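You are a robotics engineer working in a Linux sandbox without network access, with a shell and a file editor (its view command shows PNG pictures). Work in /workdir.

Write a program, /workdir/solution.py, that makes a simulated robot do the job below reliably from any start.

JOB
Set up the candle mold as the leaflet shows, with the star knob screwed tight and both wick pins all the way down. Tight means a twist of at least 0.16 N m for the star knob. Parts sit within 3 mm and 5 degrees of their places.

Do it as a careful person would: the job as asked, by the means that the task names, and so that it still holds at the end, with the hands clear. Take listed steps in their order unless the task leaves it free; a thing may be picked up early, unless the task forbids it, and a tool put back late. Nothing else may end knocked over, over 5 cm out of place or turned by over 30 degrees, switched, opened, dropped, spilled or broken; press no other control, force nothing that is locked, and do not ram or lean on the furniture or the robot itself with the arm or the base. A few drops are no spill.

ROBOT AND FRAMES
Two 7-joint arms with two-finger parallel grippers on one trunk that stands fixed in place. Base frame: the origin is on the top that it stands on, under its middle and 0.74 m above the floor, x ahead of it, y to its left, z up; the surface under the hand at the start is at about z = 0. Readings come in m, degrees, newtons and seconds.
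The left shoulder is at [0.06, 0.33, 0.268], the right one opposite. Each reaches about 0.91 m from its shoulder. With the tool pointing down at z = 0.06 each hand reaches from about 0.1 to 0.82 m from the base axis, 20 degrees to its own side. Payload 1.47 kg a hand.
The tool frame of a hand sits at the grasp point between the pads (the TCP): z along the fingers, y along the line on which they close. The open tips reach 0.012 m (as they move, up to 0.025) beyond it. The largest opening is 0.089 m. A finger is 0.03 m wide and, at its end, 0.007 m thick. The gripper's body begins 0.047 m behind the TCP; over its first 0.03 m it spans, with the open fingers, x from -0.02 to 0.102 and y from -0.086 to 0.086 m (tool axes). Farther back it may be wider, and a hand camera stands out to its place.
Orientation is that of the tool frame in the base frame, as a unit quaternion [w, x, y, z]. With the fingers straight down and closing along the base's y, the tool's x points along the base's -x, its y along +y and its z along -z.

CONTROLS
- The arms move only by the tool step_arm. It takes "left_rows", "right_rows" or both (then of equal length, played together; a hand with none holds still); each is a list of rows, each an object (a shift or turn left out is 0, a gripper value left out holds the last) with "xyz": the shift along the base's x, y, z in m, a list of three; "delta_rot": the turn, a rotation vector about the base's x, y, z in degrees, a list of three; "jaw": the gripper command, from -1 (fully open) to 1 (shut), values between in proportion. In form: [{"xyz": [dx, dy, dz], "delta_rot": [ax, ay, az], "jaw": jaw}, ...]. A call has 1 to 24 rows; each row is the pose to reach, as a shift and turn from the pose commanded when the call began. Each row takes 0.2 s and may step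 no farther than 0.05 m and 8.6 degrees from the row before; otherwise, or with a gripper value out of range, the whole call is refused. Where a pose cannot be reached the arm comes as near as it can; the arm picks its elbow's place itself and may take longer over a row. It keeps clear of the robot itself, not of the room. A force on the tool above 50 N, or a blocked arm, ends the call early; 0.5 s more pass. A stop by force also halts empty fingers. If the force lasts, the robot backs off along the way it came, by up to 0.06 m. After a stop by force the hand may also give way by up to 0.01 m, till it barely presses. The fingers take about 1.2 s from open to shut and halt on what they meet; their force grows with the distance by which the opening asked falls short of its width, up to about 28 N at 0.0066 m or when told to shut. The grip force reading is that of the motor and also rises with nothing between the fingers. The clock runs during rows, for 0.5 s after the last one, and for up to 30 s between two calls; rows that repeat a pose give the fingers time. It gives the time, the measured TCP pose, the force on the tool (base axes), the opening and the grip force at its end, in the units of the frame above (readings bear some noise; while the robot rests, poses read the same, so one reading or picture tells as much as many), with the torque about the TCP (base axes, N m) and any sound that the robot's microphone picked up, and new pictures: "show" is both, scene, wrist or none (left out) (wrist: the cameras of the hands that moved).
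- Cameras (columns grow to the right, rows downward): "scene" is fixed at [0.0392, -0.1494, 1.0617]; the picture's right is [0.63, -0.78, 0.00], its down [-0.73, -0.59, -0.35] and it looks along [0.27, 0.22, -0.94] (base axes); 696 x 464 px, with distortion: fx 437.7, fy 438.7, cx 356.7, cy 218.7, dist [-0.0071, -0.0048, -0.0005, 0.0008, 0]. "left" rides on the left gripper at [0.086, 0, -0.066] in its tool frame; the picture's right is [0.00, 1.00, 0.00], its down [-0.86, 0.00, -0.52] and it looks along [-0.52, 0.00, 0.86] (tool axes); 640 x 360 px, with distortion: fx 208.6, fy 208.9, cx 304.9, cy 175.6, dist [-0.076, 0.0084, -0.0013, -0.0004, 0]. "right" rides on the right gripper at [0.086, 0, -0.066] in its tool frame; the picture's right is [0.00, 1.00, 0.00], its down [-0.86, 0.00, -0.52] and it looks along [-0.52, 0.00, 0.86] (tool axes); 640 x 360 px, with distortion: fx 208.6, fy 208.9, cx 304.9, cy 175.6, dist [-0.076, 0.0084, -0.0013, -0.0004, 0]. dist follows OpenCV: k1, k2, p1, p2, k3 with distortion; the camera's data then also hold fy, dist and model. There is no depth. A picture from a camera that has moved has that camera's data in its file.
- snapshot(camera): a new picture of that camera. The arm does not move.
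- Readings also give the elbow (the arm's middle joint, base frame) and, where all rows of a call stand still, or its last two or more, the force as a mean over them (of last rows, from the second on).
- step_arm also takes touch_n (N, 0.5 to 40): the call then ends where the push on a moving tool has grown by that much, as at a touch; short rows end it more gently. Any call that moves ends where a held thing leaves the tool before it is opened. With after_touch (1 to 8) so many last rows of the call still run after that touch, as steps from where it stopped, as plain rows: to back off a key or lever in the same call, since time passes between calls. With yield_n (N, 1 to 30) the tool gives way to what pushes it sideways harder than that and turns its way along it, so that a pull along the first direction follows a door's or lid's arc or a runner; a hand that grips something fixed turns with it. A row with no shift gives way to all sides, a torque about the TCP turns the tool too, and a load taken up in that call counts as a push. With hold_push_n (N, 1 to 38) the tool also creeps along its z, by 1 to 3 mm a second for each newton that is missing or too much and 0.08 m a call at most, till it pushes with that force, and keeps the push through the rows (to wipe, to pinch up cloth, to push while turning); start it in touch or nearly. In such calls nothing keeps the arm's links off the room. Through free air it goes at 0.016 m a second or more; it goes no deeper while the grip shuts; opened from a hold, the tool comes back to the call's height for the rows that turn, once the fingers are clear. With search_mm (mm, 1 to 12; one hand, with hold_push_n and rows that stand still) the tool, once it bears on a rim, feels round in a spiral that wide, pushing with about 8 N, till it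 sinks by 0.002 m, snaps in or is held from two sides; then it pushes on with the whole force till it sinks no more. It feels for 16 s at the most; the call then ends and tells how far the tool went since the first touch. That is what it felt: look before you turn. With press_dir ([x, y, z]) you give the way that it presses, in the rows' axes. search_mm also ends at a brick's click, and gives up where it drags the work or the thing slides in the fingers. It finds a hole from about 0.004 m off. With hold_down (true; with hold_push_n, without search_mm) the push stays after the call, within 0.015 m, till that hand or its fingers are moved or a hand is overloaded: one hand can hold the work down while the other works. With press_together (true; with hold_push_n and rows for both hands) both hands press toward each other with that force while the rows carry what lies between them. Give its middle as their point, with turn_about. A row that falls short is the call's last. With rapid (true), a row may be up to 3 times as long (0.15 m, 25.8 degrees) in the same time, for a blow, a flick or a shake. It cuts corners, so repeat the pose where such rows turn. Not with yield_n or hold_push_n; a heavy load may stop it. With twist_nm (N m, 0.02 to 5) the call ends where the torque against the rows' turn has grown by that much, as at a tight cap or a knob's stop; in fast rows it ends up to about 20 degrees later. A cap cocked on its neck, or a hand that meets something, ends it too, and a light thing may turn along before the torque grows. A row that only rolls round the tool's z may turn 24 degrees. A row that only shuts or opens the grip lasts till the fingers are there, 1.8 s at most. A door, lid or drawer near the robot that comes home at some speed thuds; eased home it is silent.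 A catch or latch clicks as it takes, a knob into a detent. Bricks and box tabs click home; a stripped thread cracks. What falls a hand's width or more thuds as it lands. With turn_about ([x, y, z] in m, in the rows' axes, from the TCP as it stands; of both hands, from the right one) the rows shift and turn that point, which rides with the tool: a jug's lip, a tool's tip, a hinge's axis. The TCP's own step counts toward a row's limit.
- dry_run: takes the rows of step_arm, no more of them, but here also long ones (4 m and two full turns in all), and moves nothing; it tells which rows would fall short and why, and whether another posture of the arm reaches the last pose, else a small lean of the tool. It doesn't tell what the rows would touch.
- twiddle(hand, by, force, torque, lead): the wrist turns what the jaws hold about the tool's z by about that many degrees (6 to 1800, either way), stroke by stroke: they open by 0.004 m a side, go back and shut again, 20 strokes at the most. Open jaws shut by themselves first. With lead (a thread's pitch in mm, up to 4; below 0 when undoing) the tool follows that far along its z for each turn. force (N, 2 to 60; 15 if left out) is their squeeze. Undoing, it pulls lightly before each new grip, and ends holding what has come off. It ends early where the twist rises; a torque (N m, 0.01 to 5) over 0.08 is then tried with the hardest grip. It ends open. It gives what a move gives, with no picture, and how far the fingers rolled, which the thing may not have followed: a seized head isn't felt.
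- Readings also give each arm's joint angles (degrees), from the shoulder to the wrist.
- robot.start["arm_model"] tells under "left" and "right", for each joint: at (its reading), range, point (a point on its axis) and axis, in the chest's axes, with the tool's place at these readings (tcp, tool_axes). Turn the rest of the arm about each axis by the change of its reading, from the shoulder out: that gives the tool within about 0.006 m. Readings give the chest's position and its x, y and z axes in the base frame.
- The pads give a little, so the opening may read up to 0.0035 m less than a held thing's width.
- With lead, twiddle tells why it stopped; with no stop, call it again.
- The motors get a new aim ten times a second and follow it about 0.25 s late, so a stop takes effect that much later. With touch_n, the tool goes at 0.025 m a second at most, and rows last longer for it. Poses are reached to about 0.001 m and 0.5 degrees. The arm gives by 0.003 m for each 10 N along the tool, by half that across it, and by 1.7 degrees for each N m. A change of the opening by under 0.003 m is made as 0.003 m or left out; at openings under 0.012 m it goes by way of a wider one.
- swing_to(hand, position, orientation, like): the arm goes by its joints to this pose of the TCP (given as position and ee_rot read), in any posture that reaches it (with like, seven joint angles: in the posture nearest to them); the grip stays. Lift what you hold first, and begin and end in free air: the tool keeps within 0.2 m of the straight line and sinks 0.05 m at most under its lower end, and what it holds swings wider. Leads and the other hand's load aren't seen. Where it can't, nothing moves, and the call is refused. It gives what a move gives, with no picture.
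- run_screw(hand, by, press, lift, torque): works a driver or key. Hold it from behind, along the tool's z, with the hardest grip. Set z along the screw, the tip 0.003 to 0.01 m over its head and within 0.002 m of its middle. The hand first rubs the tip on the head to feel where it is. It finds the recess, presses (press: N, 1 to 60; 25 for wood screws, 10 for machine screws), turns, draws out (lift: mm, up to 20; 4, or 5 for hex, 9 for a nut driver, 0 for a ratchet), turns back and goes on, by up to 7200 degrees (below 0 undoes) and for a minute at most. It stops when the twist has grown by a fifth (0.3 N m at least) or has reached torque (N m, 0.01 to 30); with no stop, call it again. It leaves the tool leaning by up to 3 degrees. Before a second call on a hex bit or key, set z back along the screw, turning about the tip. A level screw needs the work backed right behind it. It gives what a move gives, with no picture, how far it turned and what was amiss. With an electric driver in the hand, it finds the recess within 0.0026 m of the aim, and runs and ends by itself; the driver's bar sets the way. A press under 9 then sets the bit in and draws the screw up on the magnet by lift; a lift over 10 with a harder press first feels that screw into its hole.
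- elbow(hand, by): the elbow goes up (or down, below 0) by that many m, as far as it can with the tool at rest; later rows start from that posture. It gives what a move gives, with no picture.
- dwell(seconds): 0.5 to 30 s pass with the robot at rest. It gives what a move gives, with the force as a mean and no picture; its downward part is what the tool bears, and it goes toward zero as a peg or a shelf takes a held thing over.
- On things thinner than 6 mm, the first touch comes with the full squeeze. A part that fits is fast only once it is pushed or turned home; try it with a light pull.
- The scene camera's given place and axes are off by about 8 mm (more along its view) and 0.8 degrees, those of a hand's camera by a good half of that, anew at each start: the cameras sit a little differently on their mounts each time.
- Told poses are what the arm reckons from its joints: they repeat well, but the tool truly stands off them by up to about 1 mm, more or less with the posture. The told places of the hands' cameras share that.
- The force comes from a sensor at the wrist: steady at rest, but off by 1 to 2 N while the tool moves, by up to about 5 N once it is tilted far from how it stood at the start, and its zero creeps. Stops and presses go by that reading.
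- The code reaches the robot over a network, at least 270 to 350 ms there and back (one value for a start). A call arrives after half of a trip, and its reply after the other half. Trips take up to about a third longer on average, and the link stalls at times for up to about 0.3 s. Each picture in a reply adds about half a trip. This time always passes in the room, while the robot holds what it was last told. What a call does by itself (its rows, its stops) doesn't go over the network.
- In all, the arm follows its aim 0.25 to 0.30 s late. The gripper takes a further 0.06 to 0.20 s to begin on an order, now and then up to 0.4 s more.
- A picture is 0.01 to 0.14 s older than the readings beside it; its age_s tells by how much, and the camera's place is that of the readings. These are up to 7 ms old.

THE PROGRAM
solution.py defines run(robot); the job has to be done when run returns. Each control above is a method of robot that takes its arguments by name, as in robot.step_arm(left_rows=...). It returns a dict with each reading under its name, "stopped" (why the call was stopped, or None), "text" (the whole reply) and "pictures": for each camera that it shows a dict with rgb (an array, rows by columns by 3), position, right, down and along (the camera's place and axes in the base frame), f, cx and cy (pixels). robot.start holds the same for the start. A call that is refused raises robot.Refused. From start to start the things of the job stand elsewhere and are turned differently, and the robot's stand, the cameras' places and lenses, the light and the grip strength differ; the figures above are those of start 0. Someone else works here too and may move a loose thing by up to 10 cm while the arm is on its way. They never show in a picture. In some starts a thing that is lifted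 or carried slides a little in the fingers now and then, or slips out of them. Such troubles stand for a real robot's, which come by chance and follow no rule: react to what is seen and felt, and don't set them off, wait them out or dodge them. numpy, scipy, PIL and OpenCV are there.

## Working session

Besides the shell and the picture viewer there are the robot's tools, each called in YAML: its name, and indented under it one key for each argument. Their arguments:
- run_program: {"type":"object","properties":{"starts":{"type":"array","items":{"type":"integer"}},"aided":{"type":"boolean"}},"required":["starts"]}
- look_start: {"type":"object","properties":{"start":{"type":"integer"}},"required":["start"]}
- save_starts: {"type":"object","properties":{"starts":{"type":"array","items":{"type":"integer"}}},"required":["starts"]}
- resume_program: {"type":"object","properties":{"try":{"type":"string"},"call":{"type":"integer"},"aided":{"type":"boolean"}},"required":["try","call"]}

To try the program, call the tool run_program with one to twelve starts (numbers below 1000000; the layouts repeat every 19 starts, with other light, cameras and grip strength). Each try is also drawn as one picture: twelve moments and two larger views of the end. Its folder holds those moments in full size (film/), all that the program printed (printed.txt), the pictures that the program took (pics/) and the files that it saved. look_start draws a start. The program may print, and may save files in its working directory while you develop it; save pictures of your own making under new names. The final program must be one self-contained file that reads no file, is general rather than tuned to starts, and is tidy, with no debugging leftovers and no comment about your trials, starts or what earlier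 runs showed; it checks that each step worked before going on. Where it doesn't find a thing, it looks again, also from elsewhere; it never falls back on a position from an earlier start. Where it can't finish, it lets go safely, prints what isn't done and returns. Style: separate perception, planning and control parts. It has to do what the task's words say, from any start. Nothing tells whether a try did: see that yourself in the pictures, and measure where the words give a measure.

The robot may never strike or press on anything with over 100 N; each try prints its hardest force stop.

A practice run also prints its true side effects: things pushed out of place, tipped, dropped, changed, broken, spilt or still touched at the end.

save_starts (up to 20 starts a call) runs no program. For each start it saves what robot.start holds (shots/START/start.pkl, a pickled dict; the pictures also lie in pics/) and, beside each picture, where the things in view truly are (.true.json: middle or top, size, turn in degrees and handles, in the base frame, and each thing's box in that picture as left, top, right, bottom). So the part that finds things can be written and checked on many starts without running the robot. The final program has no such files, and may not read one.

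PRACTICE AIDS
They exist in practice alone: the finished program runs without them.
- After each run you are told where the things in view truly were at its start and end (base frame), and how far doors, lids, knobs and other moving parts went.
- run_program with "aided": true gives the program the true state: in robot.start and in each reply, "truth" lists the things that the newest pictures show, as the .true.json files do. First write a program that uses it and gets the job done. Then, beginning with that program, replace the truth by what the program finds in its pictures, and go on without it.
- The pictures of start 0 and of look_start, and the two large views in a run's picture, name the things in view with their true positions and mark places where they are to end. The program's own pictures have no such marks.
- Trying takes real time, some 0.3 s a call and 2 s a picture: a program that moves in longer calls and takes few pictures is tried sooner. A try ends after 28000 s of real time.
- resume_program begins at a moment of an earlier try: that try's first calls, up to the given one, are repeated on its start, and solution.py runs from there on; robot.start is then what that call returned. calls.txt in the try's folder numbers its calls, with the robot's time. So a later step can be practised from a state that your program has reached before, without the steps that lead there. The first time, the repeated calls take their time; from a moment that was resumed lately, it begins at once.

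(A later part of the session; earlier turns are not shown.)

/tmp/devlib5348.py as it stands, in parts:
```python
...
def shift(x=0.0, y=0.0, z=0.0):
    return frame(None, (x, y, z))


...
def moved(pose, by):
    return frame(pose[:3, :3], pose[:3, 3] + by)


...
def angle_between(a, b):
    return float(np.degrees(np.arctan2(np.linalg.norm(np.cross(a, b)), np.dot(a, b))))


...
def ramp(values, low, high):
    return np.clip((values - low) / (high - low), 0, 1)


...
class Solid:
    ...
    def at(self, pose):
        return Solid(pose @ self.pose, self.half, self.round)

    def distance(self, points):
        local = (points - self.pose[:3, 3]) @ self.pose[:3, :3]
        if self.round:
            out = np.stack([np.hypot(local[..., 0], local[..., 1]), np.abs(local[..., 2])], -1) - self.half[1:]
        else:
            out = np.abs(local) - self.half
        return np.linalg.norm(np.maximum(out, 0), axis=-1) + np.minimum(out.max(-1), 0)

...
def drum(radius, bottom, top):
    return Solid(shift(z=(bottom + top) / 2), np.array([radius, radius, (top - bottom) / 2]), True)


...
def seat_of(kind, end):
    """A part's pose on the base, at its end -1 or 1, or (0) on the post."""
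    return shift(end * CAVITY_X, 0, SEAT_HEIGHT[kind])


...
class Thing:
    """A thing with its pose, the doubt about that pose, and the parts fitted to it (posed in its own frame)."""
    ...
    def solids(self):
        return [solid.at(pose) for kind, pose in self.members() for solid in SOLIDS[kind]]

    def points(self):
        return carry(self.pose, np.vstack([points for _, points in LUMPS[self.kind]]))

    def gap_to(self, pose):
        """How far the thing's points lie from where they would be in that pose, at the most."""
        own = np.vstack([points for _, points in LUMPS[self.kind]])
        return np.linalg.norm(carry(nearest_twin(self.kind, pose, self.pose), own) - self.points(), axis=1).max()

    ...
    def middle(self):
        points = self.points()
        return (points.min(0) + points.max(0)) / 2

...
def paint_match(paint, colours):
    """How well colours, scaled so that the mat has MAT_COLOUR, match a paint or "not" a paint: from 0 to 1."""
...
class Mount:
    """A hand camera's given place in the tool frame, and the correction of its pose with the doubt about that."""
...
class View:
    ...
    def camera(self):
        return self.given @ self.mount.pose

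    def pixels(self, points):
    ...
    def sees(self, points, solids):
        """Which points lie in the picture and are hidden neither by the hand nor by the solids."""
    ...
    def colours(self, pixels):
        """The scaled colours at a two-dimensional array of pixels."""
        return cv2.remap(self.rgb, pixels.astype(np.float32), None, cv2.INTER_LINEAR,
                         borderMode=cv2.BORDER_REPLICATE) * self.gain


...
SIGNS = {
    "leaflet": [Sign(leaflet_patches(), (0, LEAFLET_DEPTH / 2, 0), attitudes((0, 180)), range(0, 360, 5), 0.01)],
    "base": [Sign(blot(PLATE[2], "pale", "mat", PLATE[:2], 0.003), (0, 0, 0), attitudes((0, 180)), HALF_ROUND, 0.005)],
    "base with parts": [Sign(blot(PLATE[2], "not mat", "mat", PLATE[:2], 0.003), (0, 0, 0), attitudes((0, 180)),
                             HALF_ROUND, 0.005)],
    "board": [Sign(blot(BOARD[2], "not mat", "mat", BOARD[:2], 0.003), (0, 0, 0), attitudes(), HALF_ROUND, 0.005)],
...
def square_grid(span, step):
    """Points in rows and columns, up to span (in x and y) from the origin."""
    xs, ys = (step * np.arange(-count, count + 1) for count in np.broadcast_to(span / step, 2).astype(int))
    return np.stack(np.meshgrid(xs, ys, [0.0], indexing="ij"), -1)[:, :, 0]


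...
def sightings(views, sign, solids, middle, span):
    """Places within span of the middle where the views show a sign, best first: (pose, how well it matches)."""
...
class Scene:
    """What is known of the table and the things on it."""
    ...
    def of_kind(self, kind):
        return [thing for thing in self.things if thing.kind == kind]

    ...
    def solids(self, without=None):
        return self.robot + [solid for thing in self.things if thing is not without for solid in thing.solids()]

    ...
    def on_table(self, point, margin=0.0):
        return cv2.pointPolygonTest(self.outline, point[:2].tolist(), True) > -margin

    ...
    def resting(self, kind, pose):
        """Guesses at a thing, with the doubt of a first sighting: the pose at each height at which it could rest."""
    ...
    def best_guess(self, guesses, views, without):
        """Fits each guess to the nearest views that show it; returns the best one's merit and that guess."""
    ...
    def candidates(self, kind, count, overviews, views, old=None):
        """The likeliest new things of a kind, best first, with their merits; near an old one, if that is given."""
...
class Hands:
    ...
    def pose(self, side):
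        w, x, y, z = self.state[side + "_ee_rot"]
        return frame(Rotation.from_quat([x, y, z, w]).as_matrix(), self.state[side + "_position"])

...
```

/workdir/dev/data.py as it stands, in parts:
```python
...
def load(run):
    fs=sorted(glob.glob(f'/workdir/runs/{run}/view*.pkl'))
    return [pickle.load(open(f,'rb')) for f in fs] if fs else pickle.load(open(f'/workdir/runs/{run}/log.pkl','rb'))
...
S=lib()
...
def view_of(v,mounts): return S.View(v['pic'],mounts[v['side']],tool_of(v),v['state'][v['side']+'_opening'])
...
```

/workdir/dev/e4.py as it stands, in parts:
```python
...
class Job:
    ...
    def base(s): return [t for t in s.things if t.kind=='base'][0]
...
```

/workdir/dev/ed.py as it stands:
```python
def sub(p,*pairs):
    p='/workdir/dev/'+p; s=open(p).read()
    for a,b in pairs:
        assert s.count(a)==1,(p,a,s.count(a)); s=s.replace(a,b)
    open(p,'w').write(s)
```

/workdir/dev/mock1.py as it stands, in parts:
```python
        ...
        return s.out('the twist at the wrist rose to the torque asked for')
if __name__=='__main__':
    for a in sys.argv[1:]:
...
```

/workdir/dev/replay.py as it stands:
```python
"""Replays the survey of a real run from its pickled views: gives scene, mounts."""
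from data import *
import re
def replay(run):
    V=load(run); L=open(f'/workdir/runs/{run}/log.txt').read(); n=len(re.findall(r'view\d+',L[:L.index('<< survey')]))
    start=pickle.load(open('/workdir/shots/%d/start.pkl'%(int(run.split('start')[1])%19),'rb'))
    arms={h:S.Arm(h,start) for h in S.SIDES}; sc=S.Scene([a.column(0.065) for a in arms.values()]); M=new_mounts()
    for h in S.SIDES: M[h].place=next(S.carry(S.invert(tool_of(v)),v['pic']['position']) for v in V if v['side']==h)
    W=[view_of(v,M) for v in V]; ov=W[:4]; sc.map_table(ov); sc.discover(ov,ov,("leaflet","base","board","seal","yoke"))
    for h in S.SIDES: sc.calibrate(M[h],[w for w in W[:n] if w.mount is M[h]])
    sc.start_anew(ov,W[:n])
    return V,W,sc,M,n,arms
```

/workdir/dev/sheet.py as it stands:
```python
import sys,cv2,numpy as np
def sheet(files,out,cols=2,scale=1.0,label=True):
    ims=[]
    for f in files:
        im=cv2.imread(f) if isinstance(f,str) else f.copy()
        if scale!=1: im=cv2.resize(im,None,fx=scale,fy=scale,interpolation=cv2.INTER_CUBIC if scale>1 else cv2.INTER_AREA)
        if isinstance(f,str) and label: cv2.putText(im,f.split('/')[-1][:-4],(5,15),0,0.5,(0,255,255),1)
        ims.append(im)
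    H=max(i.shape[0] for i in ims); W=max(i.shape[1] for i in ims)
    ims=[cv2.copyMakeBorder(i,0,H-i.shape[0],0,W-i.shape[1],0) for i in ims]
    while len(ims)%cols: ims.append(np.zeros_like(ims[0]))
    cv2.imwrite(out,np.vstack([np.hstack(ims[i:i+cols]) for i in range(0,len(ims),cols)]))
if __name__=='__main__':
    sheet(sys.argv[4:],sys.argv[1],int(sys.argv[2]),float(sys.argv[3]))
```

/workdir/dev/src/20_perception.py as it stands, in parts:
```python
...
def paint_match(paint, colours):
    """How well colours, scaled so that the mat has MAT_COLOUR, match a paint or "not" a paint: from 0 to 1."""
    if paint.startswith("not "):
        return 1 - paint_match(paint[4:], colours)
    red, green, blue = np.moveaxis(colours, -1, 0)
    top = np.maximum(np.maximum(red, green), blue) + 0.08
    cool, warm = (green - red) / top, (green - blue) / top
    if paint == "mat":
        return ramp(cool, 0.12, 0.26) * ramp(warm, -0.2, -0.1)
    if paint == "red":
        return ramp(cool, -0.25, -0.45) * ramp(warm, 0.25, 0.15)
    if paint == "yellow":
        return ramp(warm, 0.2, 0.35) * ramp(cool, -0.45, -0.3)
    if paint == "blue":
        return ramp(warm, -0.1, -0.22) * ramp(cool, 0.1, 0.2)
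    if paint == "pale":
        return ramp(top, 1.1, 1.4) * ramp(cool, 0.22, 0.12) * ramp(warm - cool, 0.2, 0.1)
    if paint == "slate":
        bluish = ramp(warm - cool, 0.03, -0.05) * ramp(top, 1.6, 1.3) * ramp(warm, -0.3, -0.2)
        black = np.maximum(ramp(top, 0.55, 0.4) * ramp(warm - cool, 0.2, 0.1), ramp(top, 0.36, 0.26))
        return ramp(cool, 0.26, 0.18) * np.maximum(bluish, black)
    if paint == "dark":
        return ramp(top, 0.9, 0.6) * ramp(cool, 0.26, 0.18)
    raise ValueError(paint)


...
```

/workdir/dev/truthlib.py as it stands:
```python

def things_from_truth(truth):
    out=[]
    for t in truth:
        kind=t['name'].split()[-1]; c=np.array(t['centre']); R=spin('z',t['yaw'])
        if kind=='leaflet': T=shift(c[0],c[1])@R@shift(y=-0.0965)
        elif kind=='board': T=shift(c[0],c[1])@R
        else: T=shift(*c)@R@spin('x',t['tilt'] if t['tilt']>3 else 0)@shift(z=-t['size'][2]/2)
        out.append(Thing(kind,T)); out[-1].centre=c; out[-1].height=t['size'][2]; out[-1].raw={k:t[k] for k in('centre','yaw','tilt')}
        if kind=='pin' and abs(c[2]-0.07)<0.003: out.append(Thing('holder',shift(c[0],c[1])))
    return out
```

View /tmp/a.png

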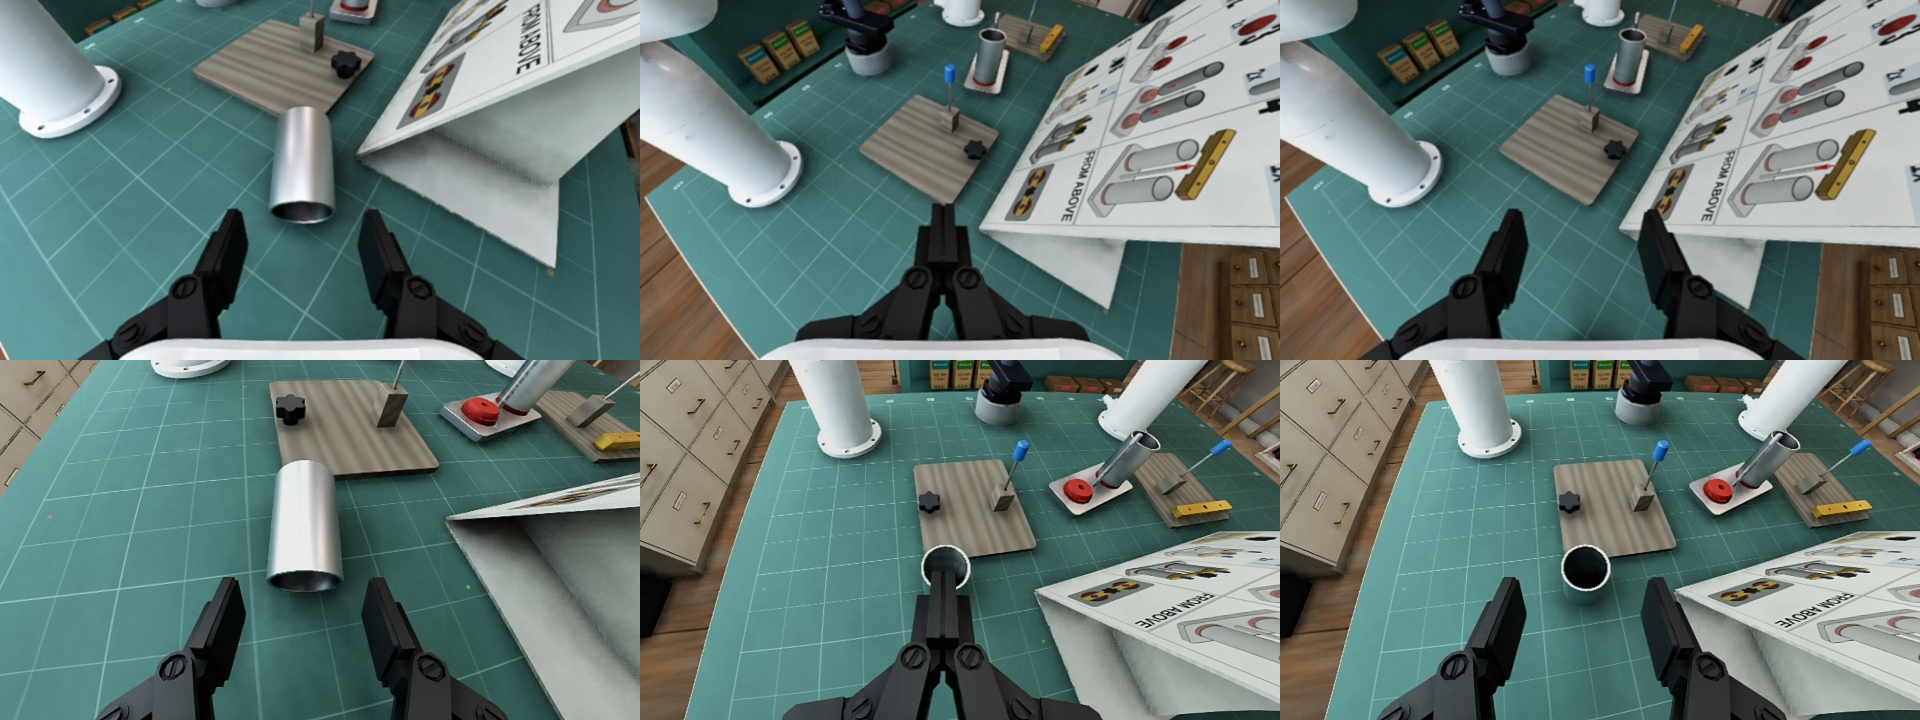

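```bash
cd /workdir/dev; export OMP_NUM_THREADS=1; grep -n "def view_of" -A6 data.py; cat > z1.py <<'EOF'
from replay import *
def scene_at(run,fitted,gone):
    V,W,sc,M,n,arms=replay(run); base=sc.of_kind('base')[0]
    for k in gone:
        for t in sc.of_kind(k): sc.things.remove(t)
    base.fitted=[S.Thing(k,S.seat_of(k,e)) for k,e in fitted]
    return V,W,sc,M,arms
if __name__=='__main__':
  for run,tube_at in (('038_start141',(0.263,0.076)),('038_start166',(0.238,0.157))):
    V,W,sc,M,arms=scene_at(run,[('seal',-1),('seal',1)],('seal','tube')); base=sc.of_kind('base')[0]
    e=min((-1,1),key=lambda e:np.linalg.norm((base.pose@S.seat_of('tube',e))[:2,3]-tube_at)); base.fitted.append(S.Thing('tube',S.seat_of('tube',e))); print(run,'end',e)
    w=W[31]
    for sign in S.SIGNS['tube']:
        out=[]
        for place,match in S.itertools.islice(((p,m) for p,m in S.sightings([w],sign,sc.solids(),S.TABLE_MIDDLE,S.TABLE_SPAN) if sc.on_table(p[:3,3])),4):
            poses=[place@a for a in sign.attitudes]; gs=[g for p in poses for g in sc.resting('tube',S.moved(p,-p[:3,:3]@sign.anchor*(1,1,0)))]
            merit,g=sc.best_guess(gs,[w],None); print('  sign',S.SIGNS['tube'].index(sign) if 0 else sign.patches[0].paint,place[:2,3].round(3),'match %.2f merit %.2f'%(match,merit),g.middle.round(3),round(g.tilt))
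    print('  ->',[(round(m,2),g.middle.round(3),round(g.tilt)) for m,g in sc.candidates('tube',1,[w],[w])])
EOF
python3 z1.py
```

```text
21:def view_of(v,mounts): return S.View(v['pic'],mounts[v['side']],tool_of(v),v['state'][v['side']+'_opening'])
22-def draw(view,things,reach=3,zoom=1,box=None,others=()):
23-    im=view.rgb; x0=y0=0
24-    if box is not None:
25-        c=view.pixels(box[0][None])[0]; x0=int(np.clip(c[0]-box[1],0,640-2*box[1])); y0=int(np.clip(c[1]-box[2],0,360-2*box[2])); im=im[y0:y0+2*box[2],x0:x0+2*box[1]]
26-    im=cv2.resize(im,None,fx=zoom,fy=zoom,interpolation=cv2.INTER_CUBIC)
27-    mem=[(t,k,p,[s.at(p) for s in S.SOLIDS[k]]) for t in list(things)+[o for o in others if o not in things] for k,p in t.members()]
038_start141 end -1
  sign dark [ 0.36  -0.156] match 0.63 merit 0.10 [ 0.367 -0.154  0.051] 0
  sign dark [0.5   0.408] match 0.50 merit 0.12 [0.5   0.411 0.042] 0
  sign dark [ 0.036 -0.052] match 0.47 merit 0.19 [ 0.032 -0.05   0.042] 0
  sign dark [ 0.084 -0.068] match 0.47 merit 0.14 [ 0.075 -0.06   0.042] 0
  sign not mat [ 0.056 -0.052] match 0.82 merit 0.16 [ 0.048 -0.034  0.025] 92
  sign not mat [ 0.132 -0.328] match 0.81 merit 0.19 [ 0.128 -0.328  0.024] 90
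  sign not mat [0.26 0.04] match 0.74 merit 0.05 [0.262 0.045 0.036] 82
  sign not mat [0.212 0.316] match 0.66 merit 0.13 [0.224 0.29  0.031] 92
  sign pale [ 0.04 -0.06] match 0.81 merit 0.09 [ 0.051 -0.062  0.023] 93
  sign pale [ 0.132 -0.308] match 0.79 merit 0.12 [ 0.137 -0.299  0.024] 91
  sign pale [ 0.136 -0.348] match 0.79 merit 0.06 [ 0.135 -0.346  0.024] 86
  sign pale [ 0.42 -0.18] match 0.73 merit 0.33 [ 0.43  -0.171  0.024] 89
  -> [(np.float64(0.19), array([ 0.128, -0.328,  0.024]), 90), (np.float64(0.16), array([ 0.048, -0.034,  0.025]), 92)]
038_start166 end -1
  sign dark [ 0.316 -0.196] match 0.60 merit 0.15 [ 0.314 -0.188  0.051] 0
  sign dark [0.088 0.592] match 0.55 merit 0.22 [0.098 0.581 0.042] 0
  sign dark [0.064 0.476] match 0.54 merit 0.28 [0.038 0.497 0.042] 0
  sign dark [0.052 0.08 ] match 0.53 merit 0.12 [0.043 0.07  0.042] 0
  sign not mat [ 0.068 -0.036] match 0.81 merit 0.17 [ 0.051 -0.022  0.025] 90
  sign not mat [ 0.14  -0.316] match 0.78 merit 0.19 [ 0.13  -0.32   0.024] 91
  sign not mat [ 0.116 -0.28 ] match 0.69 merit 0.18 [ 0.102 -0.285  0.024] 87
  sign not mat [0.284 0.032] match 0.67 merit 0.07 [0.27  0.038 0.024] 97
  sign pale [ 0.056 -0.056] match 0.83 merit 0.07 [ 0.051 -0.047  0.024] 84
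  sign pale [ 0.136 -0.344] match 0.76 merit 0.17 [ 0.135 -0.335  0.024] 94
  sign pale [0.116 0.216] match 0.65 merit 0.12 [0.123 0.207 0.023] 87
  sign pale [ 0.424 -0.012] match 0.65 merit 0.21 [ 0.421 -0.01   0.024] 86
  -> [(np.float64(0.17), array([ 0.051, -0.022,  0.025]), 90), (np.float64(0.19), array([ 0.13 , -0.32 ,  0.024]), 91), (np.float64(0.17), array([ 0.135, -0.335,  0.024]), 94), (np.float64(0.18), array([ 0.102, -0.285,  0.024]), 87)]
```

```bash
cd /workdir; awk '/take \(.se:l0/{f=1} f' runs/038_start147/log.txt | cut -c1-200 | head -75; echo ======; awk '/take \(.se:l-40/{f=1} f' runs/038_start162/log.txt | cut -c1-200 | head -75
```

```text
>> take ('se:l0', 3.2)
   c28 t81 step_ l 1x jaw=-0.53  -> [199.9, 600.3, 400.0] F[0.4, 0.1, -0.1] Tz0.01 op68.0/0 
   c29 t83 swing r   -> [470.5, -311.1, 426.5] F[-0.3, 0.1, -0.1] Tz0.0 op88.8/0 
   c30 t86 swing r   -> [198.8, -600.5, 400.0] F[-0.3, 0.1, 0.1] Tz0.01 op88.8/0 
   c31 t88 swing l   -> [326.1, 434.5, 398.1] F[0.2, 0.0, -0.2] Tz0.0 op68.0/0 
   c32 t91 swing l   -> [131.0, -62.9, 175.1] F[0.3, 0.8, 0.3] Tz-0.03 op68.0/0 
>> look_at 
   c33 view11
<< look_at ('seal', None, 0.94)
   c34 t94 step_ l 3x xyz=[8.4, -39.1, -104.9]  -> [141.3, -102.2, 70.6] F[0.1, 0.4, 0.1] Tz-0.01 op68.0/0 
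>> look_at 
   c35 view12
<< look_at ('seal', None, 0.95)
   c36 t98 step_ l 6x xyz=[12.0, -1.9, -38.2] delta_rot=[0.67, 0.07, 0.34] {'touch_n': 5} -> [152.9, -104.4, 32.7] F[0.0, 0.4, 0.3] Tz-0.03 op68.0/0 
   c37 t100 step_ l 1x jaw=1.0  -> [153.1, -104.9, 33.0] F[-0.2, 1.8, 3.1] Tz0.0 op46.0/25 
   c38 t103 step_ l 5x xyz=[-8.4, 39.1, 145.1] delta_rot=[-0.67, -0.07, -0.34]  -> [145.1, -65.4, 176.4] F[0.3, 0.5, -0.2] Tz-0.02 op46.0/25 
   c39 view13
>> check_hold 
<< check_hold (None, [0.7, 0.84, 0.84, 0.83])
>> deliver 
   c40 t106 swing l   -> [255.7, 57.7, 175.0] F[0.3, 0.2, 0.1] Tz0.0 op14.4/1 stopped (left hand): the held thing left the tool; the commanded pose is now the measured one SOUND thud
!! deliver Trouble the left arm was stopped on its way: stopped (left hand): the held thing left the tool; the commanded pose is now the measured one
   c41 t108 step_ l 1x jaw=-0.53  -> [255.3, 56.9, 174.9] F[0.2, -0.3, 0.0] Tz0.01 op68.4/0 
>> search 
   c42 view14
>> fetch 
<< fetch 29
>> take ('se:l0', 2.4)
   c43 t113 swing l   -> [251.4, 48.8, 174.3] F[0.2, 0.1, 0.0] Tz0.0 op68.4/0 
>> look_at 
   c44 view15
<< look_at ('seal', None, 0.96)
   c45 t116 step_ l 3x xyz=[-0.0, 0.0, -97.4]  -> [251.4, 48.6, 77.6] F[0.3, -0.1, -0.1] Tz0.01 op68.4/0 
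>> look_at 
   c46 view16
<< look_at ('seal', None, 0.92)
   c47 t120 step_ l 6x xyz=[1.1, 0.5, -37.6] delta_rot=[0.26, 0.32, 0.06] {'touch_n': 5} -> [252.8, 48.7, 40.0] F[0.4, 0.1, 0.1] Tz0.01 op68.4/0 
   c48 t122 step_ l 1x jaw=1.0  -> [252.6, 49.0, 40.7] F[-0.4, 1.0, 3.2] Tz0.01 op46.0/25 
   c49 t124 step_ l 5x xyz=[0.0, 0.0, 137.4] delta_rot=[-0.26, -0.32, -0.06]  -> [252.4, 49.2, 176.6] F[0.6, -0.2, -0.5] Tz0.0 op46.0/25 
   c50 view17
>> check_hold 
<< check_hold (None, [0.7, 0.82, 0.82, 0.84])
>> deliver 
   c51 t127 swing l   -> [263.9, 71.2, 175.5] F[0.3, 0.0, -0.4] Tz0.0 op46.0/25 
>> insert 
>> sight 
>> look_at 
   c52 view18
>> check_hold 
<< check_hold (None, [0.77, 0.77, 0.78, 0.79])
<< look_at ('base', None, 0.78)
<< sight ([263.7, 71.8, 36.9], [-0.0, 0.1, 26.6])
   c53 t130 step_ l 9x xyz=[0.2, 0.2, -126.1] delta_rot=[-0.05, -0.0, -0.21]  -> [263.5, 71.7, 48.8] F[0.3, 0.0, -0.2] Tz0.0 op46.0/26 
>> sight 
>> look_at 
   c54 view19
>> check_hold 
<< check_hold (None, [0.79, 0.8, 0.78, 0.79])
<< look_at ('base', None, 0.71)
<< sight ([263.9, 71.3, 36.9], [0.0, 0.0, 26.6])
   c55 t132 step_ l 1x xyz=[0.2, -0.5, -7.0] delta_rot=[0.04, 0.14, 0.07]  -> [263.2, 71.2, 42.2] F[0.4, 0.0, -0.6] Tz0.01 op46.0/24 
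>> lower 
   c56 t134 step_ l 8x xyz=[0.0, 0.0, -7.3] {'touch_n': 3} -> [263.8, 71.3, 38.9] F[0.1, 0.2, 0.0] Tz0.01 op46.0/25 stopped in row 5 (left hand): the force on the tool changed by as much as was asked;
   c57 t136 step_ l 3x xyz=[0.0, 0.0, 0.0] {'hold_push_n': 5} -> [263.6, 71.6, 37.7] F[-0.1, 0.8, 1.7] Tz0.01 op46.0/24 
<< lower 0.8
   c58 t138 step_ l 1x jaw=-0.53  -> [263.7, 71.6, 36.8] F[0.3, -0.1, 0.0] Tz0.0 op68.0/0 
   c59 t139 step_ l 2x xyz=[0.2, 0.2, 40.0]  -> [263.8, 71.9, 76.9] F[0.2, -0.3, -0.2] Tz0.0 op68.0/0 
   c60 view20
report seal 0.91 [0.4, 0.2, -0.0] 0.7
   c61 t141 step_ l 3x xyz=[-0.3, -0.1, 98.2] delta_rot=[0.2, -0.17, 0.11]  -> [263.6, 71.8, 175.4] F[0.2, -0.2, -0.6] Tz0.0 op68.0/0 
>> fetch 
<< fetch 76
>> take ('se:l40', 9.8)
   c62 t172 swing l   -> [263.7, 71.9, 235.2] F[0.3, -0.1, -0.2] Tz0.0 op68.0/0 
   c63 t174 swing l   -> [201.1, 249.4, 174.8] F[-0.5, -0.9, 0.2] Tz-0.02 op68.0/0 
======
>> take ('se:l-40', 7.7)
   c48 t113 step_ l 1x jaw=-0.53  -> [200.2, 599.8, 399.8] F[0.3, 0.1, -0.4] Tz0.01 op68.0/0 
   c49 t116 swing r   -> [315.7, -456.0, 397.8] F[-0.2, 0.1, 0.2] Tz0.0 op67.6/0 
   c50 t118 swing r   -> [200.2, -599.2, 399.4] F[-0.1, 0.2, 0.1] Tz0.0 op67.6/0 
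   c51 t121 swing l   -> [201.6, 247.9, 174.7] F[0.1, -1.0, 1.1] Tz0.04 op68.0/0 
>> look_at 
   c52 view17
<< look_at ('seal', None, 0.95)
   c53 t124 step_ l 3x xyz=[-0.0, 0.0, -105.6]  -> [201.8, 247.7, 69.0] F[-0.1, -0.8, 0.8] Tz0.01 op68.0/0 
>> look_at 
   c54 view18
!! look_at Moved things at the seal are not as they were
!! take Moved things at the seal are not as they were
   c55 t126 step_ l 3x xyz=[0.0, 0.0, 105.6]  -> [201.3, 247.5, 175.2] F[-0.2, -1.1, 1.3] Tz-0.02 op68.0/0 
>> fetch 
<< fetch 52
>> take ('se:l0', 14.7)
   c56 t149 step_ l 1x jaw=-0.37  -> [201.6, 247.5, 175.2] F[-0.3, -1.4, 1.2] Tz-0.01 op60.8/0 
   c57 t152 swing l   -> [226.9, -6.0, 245.3] F[-0.2, 0.6, -0.9] Tz0.03 op60.8/0 
   c58 t154 swing l   -> [461.2, 169.0, 293.3] F[-0.3, -0.8, -1.4] Tz0.11 op60.8/0 
   c59 t157 swing l   -> [210.5, 352.1, 175.2] F[-0.1, -0.1, -0.2] Tz0.0 op60.8/0 
>> look_at 
   c60 view19
<< look_at ('seal', None, 0.95)
   c61 t159 step_ l 3x xyz=[-0.0, -0.0, -91.7]  -> [211.1, 352.0, 83.5] F[-0.3, 0.0, 0.2] Tz0.0 op60.8/0 
>> look_at 
   c62 view20
<< look_at ('seal', None, 0.98)
   c63 t163 step_ l 7x xyz=[-0.3, 0.3, -40.9] delta_rot=[1.0, -1.2, -0.25] {'touch_n': 5} -> [211.3, 352.1, 46.8] F[-0.4, 0.4, 1.1] Tz0.02 op60.8/0 stopped in row 7 (left hand): the force on the tool 
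!! take Trouble the left hand did not arrive: stopped in row 7 (left hand): the force on the tool changed by as much as was asked; the commanded pose now lies on the row's line, as far along as the to
   c64 t164 step_ l 4x xyz=[-0.3, -0.1, 128.2] delta_rot=[-1.11, 1.38, 0.09]  -> [210.2, 352.3, 175.0] F[-0.2, -0.5, -0.1] Tz0.0 op60.8/0 
>> fetch 
<< fetch 72
>> take ('se:l0', 17.3)
   c65 t185 swing l   -> [209.1, 351.9, 175.3] F[-0.2, -0.3, 0.0] Tz0.0 op60.8/0 
>> look_at 
   c66 view21
<< look_at ('seal', None, 0.93)
   c67 t187 step_ l 3x xyz=[-0.0, -0.0, -92.6]  -> [209.6, 352.1, 82.1] F[0.1, -0.3, -0.2] Tz0.0 op60.8/0 
>> look_at 
   c68 view22
<< look_at ('seal', None, 0.98)
   c69 t191 step_ l 6x xyz=[1.1, 0.6, -40.5] delta_rot=[-0.15, 0.06, -0.01] {'touch_n': 5} -> [211.2, 352.8, 46.7] F[0.2, -0.3, 1.4] Tz0.0 op60.8/0 stopped in row 6 (left hand): the force on the tool 
!! take Trouble the left hand did not arrive: stopped in row 6 (left hand): the force on the tool changed by as much as was asked; the commanded pose now lies on the row's line, as far along as the to
   c70 t192 step_ l 4x xyz=[-1.8, -0.8, 128.3] delta_rot=[0.15, 0.03, -0.05]  -> [208.1, 352.1, 175.4] F[0.0, -0.1, -0.3] Tz0.0 op60.8/0 
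>> fetch 
<< fetch 92
>> take ('se:l0', 23.4)
   c71 t212 swing l   -> [209.8, 351.9, 175.0] F[0.1, -0.4, 0.2] Tz0.0 op60.8/0 
>> look_at 
   c72 view23
<< look_at ('seal', None, 0.95)
   c73 t214 step_ l 3x xyz=[-0.0, -0.0, -93.1]  -> [210.5, 351.7, 82.2] F[0.5, -0.3, 0.0] Tz0.01 op60.8/0 
>> look_at 
   c74 view24
<< look_at ('seal', None, 0.97)
   c75 t218 step_ l 7x xyz=[1.0, 0.2, -39.8] delta_rot=[0.04, 0.07, 0.12] {'touch_n': 5} -> [212.0, 351.9, 46.8] F[-0.4, -0.2, 1.9] Tz0.0 op60.8/0 stopped in row 7 (left hand): the force on the tool c
!! take Trouble the left hand did not arrive: stopped in row 7 (left hand): the force on the tool changed by as much as was asked; the commanded pose now lies on the row's line, as far along as the to
   c76 t220 step_ l 4x xyz=[-1.8, -0.3, 128.2] delta_rot=[0.1, 0.27, 0.1]  -> [209.2, 351.9, 174.7] F[0.0, -0.4, -0.6] Tz0.0 op60.8/0 
>> fetch 
<< fetch 110
>> take ('se:l0', 35.6)
   c77 t239 swing l   -> [210.4, 351.1, 174.5] F[0.0, -0.5, -0.2] Tz0.0 op60.8/0 
>> look_at 
   c78 view25
<< look_at ('seal', None, 0.94)
   c79 t241 step_ l 3x xyz=[-0.0, -0.0, -92.9]  -> [210.8, 351.0, 81.9] F[0.4, -0.2, 0.1] Tz0.0 op60.8/0 
>> look_at 
   c80 view26
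<< look_at ('seal', None, 0.96)
   c81 t244 step_ l 6x xyz=[0.5, 1.3, -40.4] delta_rot=[-0.2, 0.09, -0.17] {'touch_n': 5} -> [211.1, 352.7, 41.8] F[0.1, 0.0, -0.1] Tz0.01 op60.8/0 
   c82 t247 step_ l 1x jaw=1.0  -> [211.9, 352.6, 43.8] F[0.1, -0.1, 6.8] Tz0.01 op38.8/23 
   c83 t248 step_ l 4x xyz=[-0.8, -0.4, 136.2] delta_rot=[0.15, 0.1, -0.0]  -> [209.9, 351.5, 178.2] F[0.4, -0.2, -0.6] Tz0.0 op38.8/24 
   c84 view27
>> check_hold 
```

```bash
cd /workdir; grep -n -E "take \(|<< sight|report|<< lower|twidd|start_thread|screw_down" runs/038_start147/log.txt | cut -c1-170 | sed -n 6,70p; awk '/>> screw_down/{f=1} f' runs/038_start147/log.txt | cut -c1-170 | head -30
```

```text
100:report seal 0.91 [0.4, 0.2, -0.0] 0.7
104:>> take ('se:l40', 9.8)
134:<< sight ([244.2, 164.0, 42.9], [-13.8, 0.2, 31.2])
142:<< sight ([244.3, 164.7, 42.8], [-13.7, 0.3, 31.2])
147:<< lower -1.0
151:report seal 0.93 [-0.2, -0.1, -0.1] 0.2
155:>> take ('tu:r10', 1.2)
182:<< sight ([263.1, 72.7, 98.4], [-13.6, -0.8, 77.1])
190:<< sight ([263.0, 73.6, 98.6], [-13.7, -0.7, 77.2])
197:<< lower 0.9
201:report tube 0.69 [1.5, 1.2, 0.4] 1.2
205:>> take ('tu:r-30', 5.8)
232:<< sight ([247.8, 170.2, 102.8], [27.0, 0.4, 80.3])
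240:<< sight ([247.8, 170.3, 103.4], [27.0, 0.1, 80.3])
245:<< lower -1.2
249:report tube 0.59 [-0.2, 0.4, -0.7] 0.3
253:>> take ('yo:r0', 2.9)
280:<< sight ([249.8, 115.3, 128.4], [0.0, 0.4, 29.6])
288:<< sight ([249.8, 115.4, 128.7], [0.0, 0.3, 29.7])
293:<< lower 0.1
297:report yoke 0.63 [-1.1, -0.0, -0.1] 0.8
301:>> take ('kn:l0', 1.1)
329:<< sight ([252.2, 117.1, 155.1], [-2.0, -0.0, 38.2])
337:<< sight ([252.6, 117.1, 155.2], [-2.0, 0.1, 38.3])
342:<< lower -1.4
343:>> start_thread 
350:<< start_thread True
351:>> screw_down 
352:   c178 t456 twidd l  {'by': 1800, 'lead': 1.25, 'torque': 0.12} -> [259.6, 120.9, 157.7] F[0.1, -0.5, -0.4] Tz0.0 op48.0/0 
353:   c179 t517 twidd l  {'by': 1800, 'lead': 1.25, 'torque': 0.12} -> [259.4, 122.2, 155.0] F[0.0, -0.7, -0.3] Tz0.01 op48.0/0 the twist at the wrist rose to the torque
363:<< screw_down True
367:report knob 0.84 [-0.0, -0.1, -0.2] 0.0
371:>> take ('pi:l0', 1.4)
397:report yoke 0.88 [0.1, 0.1, -0.0] 0.1
398:<< sight ([276.2, 82.3, 143.0], [0.3, 0.6, 122.2])
406:report yoke 0.84 [0.3, 0.3, -0.0] 0.1
407:<< sight ([276.2, 82.1, 143.0], [0.5, 0.8, 122.2])
417:<< lower 1.9
421:report pin 0.89 [-0.0, -0.0, 0.2] 0.0
425:>> take ('pi:r0', 1.6)
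452:report yoke 0.89 [-0.0, 0.2, -0.0] 0.1
453:<< sight ([239.5, 164.5, 144.6], [-2.1, 0.2, 123.7])
461:report yoke 0.87 [-0.1, 0.2, -0.0] 0.1
462:<< sight ([240.0, 164.4, 144.7], [-1.8, 0.2, 123.8])
471:<< lower -0.2
475:report pin 0.93 [-0.0, -0.0, -0.4] 0.0
>> screw_down 
   c178 t456 twidd l  {'by': 1800, 'lead': 1.25, 'torque': 0.12} -> [259.6, 120.9, 157.7] F[0.1, -0.5, -0.4] Tz0.0 op48.0/0 
   c179 t517 twidd l  {'by': 1800, 'lead': 1.25, 'torque': 0.12} -> [259.4, 122.2, 155.0] F[0.0, -0.7, -0.3] Tz0.01 op48.0/0 the twist at the wrist rose to the torque ask
   c180 t519 step_ l 1x jaw=1.0  -> [259.4, 122.2, 155.0] F[-0.2, -0.3, 0.1] Tz0.01 op32.0/28 
   c181 t520 step_ l 3x xyz=[0.0, 0.0, 0.0] {'hold_push_n': 13} -> [259.4, 122.2, 155.0] F[-5.6, 5.6, 14.8] Tz0.01 op32.0/28 
   c182 t522 step_ l 2x delta_rot=[-0.02, 0.01, -2.5]  -> [259.4, 122.1, 155.0] F[-5.4, 5.8, 14.5] Tz0.22 op32.0/28 
   c183 t523 step_ l 2x delta_rot=[-0.02, 0.01, -2.5]  -> [259.4, 122.1, 154.9] F[-5.9, 5.8, 14.3] Tz0.22 op32.0/28 
   c184 t524 step_ l 2x delta_rot=[-0.02, 0.01, -2.5]  -> [259.4, 122.1, 154.8] F[-5.8, 6.4, 15.1] Tz0.27 op32.0/28 
   c185 t526 step_ l 2x delta_rot=[-0.02, 0.01, -2.5]  -> [259.4, 122.1, 154.8] F[-6.1, 5.0, 14.4] Tz0.27 op32.0/28 
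   c186 t527 step_ l 2x delta_rot=[-0.02, 0.02, -2.5]  -> [259.4, 122.1, 154.8] F[-6.0, 6.3, 14.7] Tz0.33 op32.0/28 
   c187 t528 step_ l 2x delta_rot=[-0.01, 0.02, -2.5]  -> [259.4, 122.1, 154.7] F[-5.7, 5.3, 14.3] Tz0.36 op32.0/28 
   c188 t530 step_ l 3x xyz=[0.0, 0.0, 0.0] {'hold_push_n': 1} -> [259.4, 122.1, 154.7] F[-0.6, -2.1, -0.6] Tz-0.04 op32.0/28 
<< screw_down True
   c189 t531 step_ l 1x jaw=-0.12  -> [259.4, 122.1, 154.6] F[0.1, -0.7, -0.4] Tz0.01 op50.0/0 
   c190 t533 step_ l 2x xyz=[0.2, -0.2, 40.0]  -> [259.8, 121.9, 194.8] F[-0.2, -0.9, -0.2] Tz0.01 op50.0/0 
   c191 view50
report knob 0.84 [-0.0, -0.1, -0.2] 0.0
   c192 t539 step_ l 15x xyz=[-7.6, -4.2, 18.5] delta_rot=[-0.52, 0.17, -116.07]  -> [251.1, 116.9, 213.2] F[0.1, -0.4, -0.4] Tz0.01 op50.0/0 
>> fetch 
<< fetch 106
>> take ('pi:l0', 1.4)
   c193 t541 step_ l 1x jaw=0.28  -> [251.3, 117.2, 213.5] F[0.2, -0.5, -0.4] Tz0.01 op32.0/0 
   c194 t544 swing l   -> [46.2, 44.6, 397.8] F[-0.1, -0.5, -0.6] Tz0.01 op32.0/0 
   c195 t546 swing l   -> [270.4, -79.7, 188.9] F[0.0, -0.4, -0.7] Tz0.01 op32.0/0 
>> look_at 
   c196 view51
<< look_at ('pin', None, 0.66)
   c197 t548 step_ l 1x xyz=[-0.0, -0.0, -15.0]  -> [269.2, -80.5, 174.7] F[0.1, -0.5, -0.4] Tz0.01 op32.0/0 
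>> look_at 
   c198 view52
```

```bash
cd /workdir/dev; export OMP_NUM_THREADS=1; cat > z2.py <<'EOF'
"""cache the replayed surveys"""
from replay import *
import os,time
os.makedirs('/workdir/cache',exist_ok=True)
runs=sorted(r.split('/')[-1] for r in glob.glob('/workdir/runs/02[78]*')+glob.glob('/workdir/runs/03[78]*') if os.path.exists(r+'/log.txt'))
k=int(sys.argv[1])
for run in runs[k::2]:
    f=f'/workdir/cache/{run}.pkl'
    if os.path.exists(f): continue
    t0=time.time()
    try: V,W,sc,M,n,arms=replay(run)
    except Exception as e: print(run,'fail',e); continue
    pickle.dump(dict(things=[(t.kind,t.pose,t.doubt) for t in sc.things],mounts={h:(m.place,m.pose) for h,m in M.items()},outline=sc.outline,spots=sc.spots,bare=sc.bare_spots,n=n,cols=[a.shoulder for a in arms.values()]),open(f,'wb')); print(run,len(sc.things),round(time.time()-t0),flush=True)
EOF
(python3 z2.py 0 > /tmp/z20.txt 2>&1 &); python3 z2.py 1 > /tmp/z21.txt 2>&1; cat /tmp/z2?.txt | tr '\n' ';'; cat truthlib.py | head -40; df -h /workdir | tail -1
```

```text
027_start77 14 18;027_start79 14 19;027_start81 14 18;027_start83 14 18;027_start86 14 19;027_start89 14 20;028_start121 14 19;028_start91 14 20;028_start93 14 19;028_start95 14 17;028_start98 14 18;037_start122 14 17;037_start124 14 18;037_start127 14 17;037_start129 14 18;037_start131 14 17;037_start133 13 17;038_start140 14 18;038_start143 14 19;038_start148 14 17;038_start152 14 18;038_start160 14 19;038_start166 14 18;027_start78 14 19;027_start80 14 19;027_start82 14 19;027_start84 14 19;027_start87 14 18;028_start120 14 19;028_start90 14 19;028_start92 14 20;028_start94 14 19;028_start96 14 18;028_start99 14 18;037_start123 14 18;037_start125 14 18;037_start128 14 18;037_start130 14 18;037_start132 14 20;037_start134 14 19;038_start141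 14 19;038_start147 14 17;038_start151 14 18;038_start159 14 18;038_start162 14 19;038_start167 14 18;
def things_from_truth(truth):
    out=[]
    for t in truth:
        kind=t['name'].split()[-1]; c=np.array(t['centre']); R=spin('z',t['yaw'])
        if kind=='leaflet': T=shift(c[0],c[1])@R@shift(y=-0.0965)
        elif kind=='board': T=shift(c[0],c[1])@R
        else: T=shift(*c)@R@spin('x',t['tilt'] if t['tilt']>3 else 0)@shift(z=-t['size'][2]/2)
        out.append(Thing(kind,T)); out[-1].centre=c; out[-1].height=t['size'][2]; out[-1].raw={k:t[k] for k in('centre','yaw','tilt')}
        if kind=='pin' and abs(c[2]-0.07)<0.003: out.append(Thing('holder',shift(c[0],c[1])))
    return out
/dev/vda        252G  8.4G   73G  11% /
```

```bash
cd /workdir/dev; export OMP_NUM_THREADS=1; cat > zlib_.py <<'EOF'
from data import *
def cached(run):
    C=pickle.load(open(f'/workdir/cache/{run}.pkl','rb')); V=load(run)
    sc=S.Scene([S.drum(0.065,0,0.33).at(S.shift(*c[:2])) for c in C['cols']]); sc.outline,sc.spots,sc.bare_spots,sc.calibrated=C['outline'],C['spots'],C['bare'],True
    sc.things=[S.Thing(*t) for t in C['things']]; M={h:S.Mount(*m) for h,m in C['mounts'].items()}
    return sc,[view_of(v,M) for v in V],C['n']
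CRUNS=sorted(f.split('/')[-1][:-4] for f in glob.glob('/workdir/cache/*.pkl'))
EOF
cat > z3.py <<'EOF'
from zlib_ import *
def stats(w,c):
    P=S.square_grid(0.017,0.002).reshape(-1,3); P=P[np.linalg.norm(P,axis=1)<0.017]+c; col=w.colours(w.pixels(P)[None])[0]; r,g,b=col.T; top=col.max(1)+0.08
    return 'top',np.percentile(top,(10,50,90)).round(2),'cool',np.percentile((g-r)/top,(10,50,90)).round(2),'dark %.2f'%S.paint_match('dark',col).mean(),'ang %.0f'%S.angle_between(w.camera[:3,3]-c,S.UP)
sc,W,n=cached('038_start166'); print(*stats(W[31],np.array([0.391,-0.192,0.085])))
ims=[]
for run in CRUNS[::4]:
    sc,W,n=cached(run)
    for t in sc.of_kind('tube'):
        if t.tilt<5 or t.tilt>175:
            c=t.middle+0.0424*S.UP
            for w in W[:n+2]:
                if w.sees(c[None]+0.003*S.UP,sc.solids(t)).all() and S.angle_between(w.camera[:3,3]-c,S.UP)<30: print(run,c.round(2),*stats(w,c))
EOF
python3 z3.py | head -60
```

```text
top [0.1  0.17 0.27] cool [0.08 0.28 0.35] dark 0.28 ang 20
027_start77 [0.21 0.1  0.09] top [0.2  0.24 0.3 ] cool [-0.1  -0.03  0.02] dark 1.00 ang 28
027_start77 [0.21 0.1  0.09] top [0.28 0.32 0.35] cool [-0.05 -0.01  0.01] dark 1.00 ang 28
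027_start81 [0.22 0.11 0.09] top [0.15 0.21 0.27] cool [-0.13 -0.07 -0.02] dark 1.00 ang 27
027_start86 [0.27 0.37 0.09] top [0.21 0.46 0.98] cool [-0.14  0.04  0.09] dark 0.73 ang 29
028_start121 [ 0.25 -0.17  0.09] top [0.17 0.3  0.33] cool [-0.36 -0.23 -0.14] dark 1.00 ang 20
028_start121 [0.26 0.37 0.09] top [0.21 0.39 0.95] cool [-0.15  0.06  0.12] dark 0.77 ang 29
037_start124 [0.26 0.37 0.09] top [0.18 0.27 0.47] cool [-0.09  0.01  0.08] dark 1.00 ang 29
037_start129 [0.26 0.37 0.09] top [0.2  0.5  1.16] cool [-0.04  0.09  0.11] dark 0.68 ang 30
037_start133 [0.27 0.37 0.09] top [0.26 0.41 0.86] cool [-0.08  0.06  0.12] dark 0.80 ang 30
037_start133 [0.27 0.37 0.09] top [0.23 0.38 0.88] cool [-0.1   0.06  0.12] dark 0.80 ang 29
038_start143 [0.27 0.37 0.09] top [0.22 0.49 0.92] cool [-0.05  0.07  0.1 ] dark 0.75 ang 30
038_start152 [0.27 0.37 0.09] top [0.2  0.3  0.67] cool [-0.15  0.    0.1 ] dark 0.95 ang 29
038_start166 [0.26 0.37 0.09] top [0.2  0.44 0.99] cool [-0.13  0.06  0.1 ] dark 0.74 ang 29
```

```bash
cd /workdir/dev; export OMP_NUM_THREADS=1; grep -n '"dark"\|not dark' src/*.py | cut -c1-150; python3 - <<'EOF'
from ed import sub
sub('src/20_perception.py',
('''        return ramp(top, 0.9, 0.6) * ramp(cool, 0.26, 0.18)
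''','''        return np.maximum(ramp(top, 0.9, 0.6) * ramp(cool, 0.26, 0.18), ramp(top, 0.5, 0.35))
'''))
EOF
python3 z1.py | grep -E "038|dark|->"
cat > z4.py <<'EOF'
"""single-view and multi-view candidates, true and false"""
from zlib_ import *
import time
def raw(sc,kind,overviews,views):
    out=[]
    for i,sign in enumerate(S.SIGNS[kind]):
        first=0
        for place,match in S.itertools.islice(((p,m) for p,m in S.sightings(overviews,sign,sc.solids(),S.TABLE_MIDDLE,S.TABLE_SPAN) if sc.on_table(p[:3,3])),3):
            first=max(first,match)
            if match<0.35*first: break
            poses=[place@a for a in sign.attitudes]; gs=[g for p in poses for g in sc.resting(kind,S.moved(p,-p[:3,:3]@sign.anchor*(1,1,0)))]
            merit,g=sc.best_guess(gs,views,None); P=g.points()[::5]
            cut=[-min(s.distance(P).min() for s in ss) for ss in (sc.robot,[s for t in sc.things if t.kind not in S.FLAT_LYING for s in t.solids()],[s for t in sc.things if t.kind=='leaflet' for s in t.solids()],[s for t in sc.things if t.kind in('base','board') for s in t.solids()])]
            out.append(dict(sign=i,match=match,merit=merit,pose=g.pose,mid=g.middle,tilt=g.tilt,cut=cut))
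    return out
if __name__=='__main__':
    k=int(sys.argv[1]); res=[]; rng=np.random.default_rng(k)
    for run in CRUNS[k::2]:
        sc,W,n=cached(run); t0=time.time()
        for kind in('seal','tube','tube','knob','yoke','pin'):
            ts=sc.of_kind(kind)
            if not ts: continue
            t=ts[rng.integers(len(ts))]; gone=[t]+[h for h in sc.of_kind('holder') if kind=='pin' and np.linalg.norm(h.pose[:2,3]-t.pose[:2,3])<0.01]
            keep=sc.things; sc.things=[u for u in keep if u not in gone]
            for sel in ([int(rng.integers(4,n+1))],[n],[0,1,2,3]):
                ws=[W[i] for i in sel]; vis=max(w.sees(t.points()[::7]+0.002*S.UP,sc.solids()).mean() for w in ws)
                c=raw(sc,kind,ws,ws)
                for x in c: x['gap']=t.gap_to(x['pose']); x['off']=np.linalg.norm(x['mid']-t.middle); x['other']=min([np.linalg.norm(x['mid']-u.middle) for u in sc.of_kind(kind)],default=1)
                res.append(dict(run=run,kind=kind,sel=sel,vis=vis,dist=min(np.linalg.norm(w.camera[:3,3]-t.middle) for w in ws),tilt=t.tilt,c=c))
            sc.things=keep
        print(run,round(time.time()-t0),flush=True); pickle.dump(res,open(f'/tmp/z4_{k}.pkl','wb'))
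EOF
(python3 z4.py 0 > /tmp/z40.txt 2>&1 &); timeout 560 python3 z4.py 1 > /tmp/z41.txt 2>&1; cat /tmp/z4?.txt | tr '\n' ';'
```

```text
src/20_perception.py:34:    if paint == "dark":
src/25_scene.py:60:    "tube": [Sign(blot(0.09, "dark", "not dark", (0.038,), 0.003), (0, 0, TUBE_LENGTH), attitudes()),
038_start141 end -1
  sign dark [ 0.36  -0.156] match 0.65 merit 0.10 [ 0.367 -0.154  0.051] 0
  sign dark [0.5   0.408] match 0.50 merit 0.12 [0.5   0.411 0.042] 0
  sign dark [0.516 0.524] match 0.48 merit 0.09 [0.515 0.525 0.042] 0
  sign dark [ 0.036 -0.052] match 0.47 merit 0.19 [ 0.032 -0.05   0.042] 0
  -> [(np.float64(0.19), array([ 0.128, -0.328,  0.024]), 90), (np.float64(0.16), array([ 0.048, -0.034,  0.025]), 92)]
038_start166 end -1
  sign dark [ 0.392 -0.192] match 0.97 merit 0.76 [ 0.391 -0.192  0.043] 0
  sign dark [ 0.316 -0.196] match 0.60 merit 0.15 [ 0.314 -0.188  0.051] 0
  sign dark [0.088 0.592] match 0.55 merit 0.22 [0.098 0.581 0.042] 0
  sign dark [0.056 0.076] match 0.54 merit 0.12 [0.043 0.07  0.042] 0
  sign not mat [0.284 0.032] match 0.67 merit 0.07 [0.27  0.038 0.024] 97
  -> [(np.float64(0.76), array([ 0.391, -0.192,  0.043]), 0), (np.float64(0.17), array([ 0.051, -0.022,  0.025]), 90), (np.float64(0.19), array([ 0.13 , -0.32 ,  0.024]), 91), (np.float64(0.17), array([ 0.135, -0.335,  0.024]), 94), (np.float64(0.18), array([ 0.102, -0.285,  0.024]), 87)]
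027_start77 23;027_start79 24;027_start81 24;027_start83 23;027_start86 25;027_start89 25;028_start121 25;028_start91 22;028_start93 22;028_start95 22;028_start98 23;037_start122 23;037_start124 23;037_start127 23;037_start129 24;037_start131 24;037_start133 21;038_start140 20;038_start143 19;038_start148 22;038_start152 24;038_start160 23;027_start78 22;027_start80 23;027_start82 22;027_start84 25;027_start87 23;028_start120 21;028_start90 24;028_start92 23;028_start94 22;028_start96 22;028_start99 23;037_start123 21;037_start125 23;037_start128 24;037_start130 22;037_start132 23;037_start134 22;038_start141 21;038_start147 16;038_start151 19;038_start159 22;038_start162 21;038_start167 24;
```

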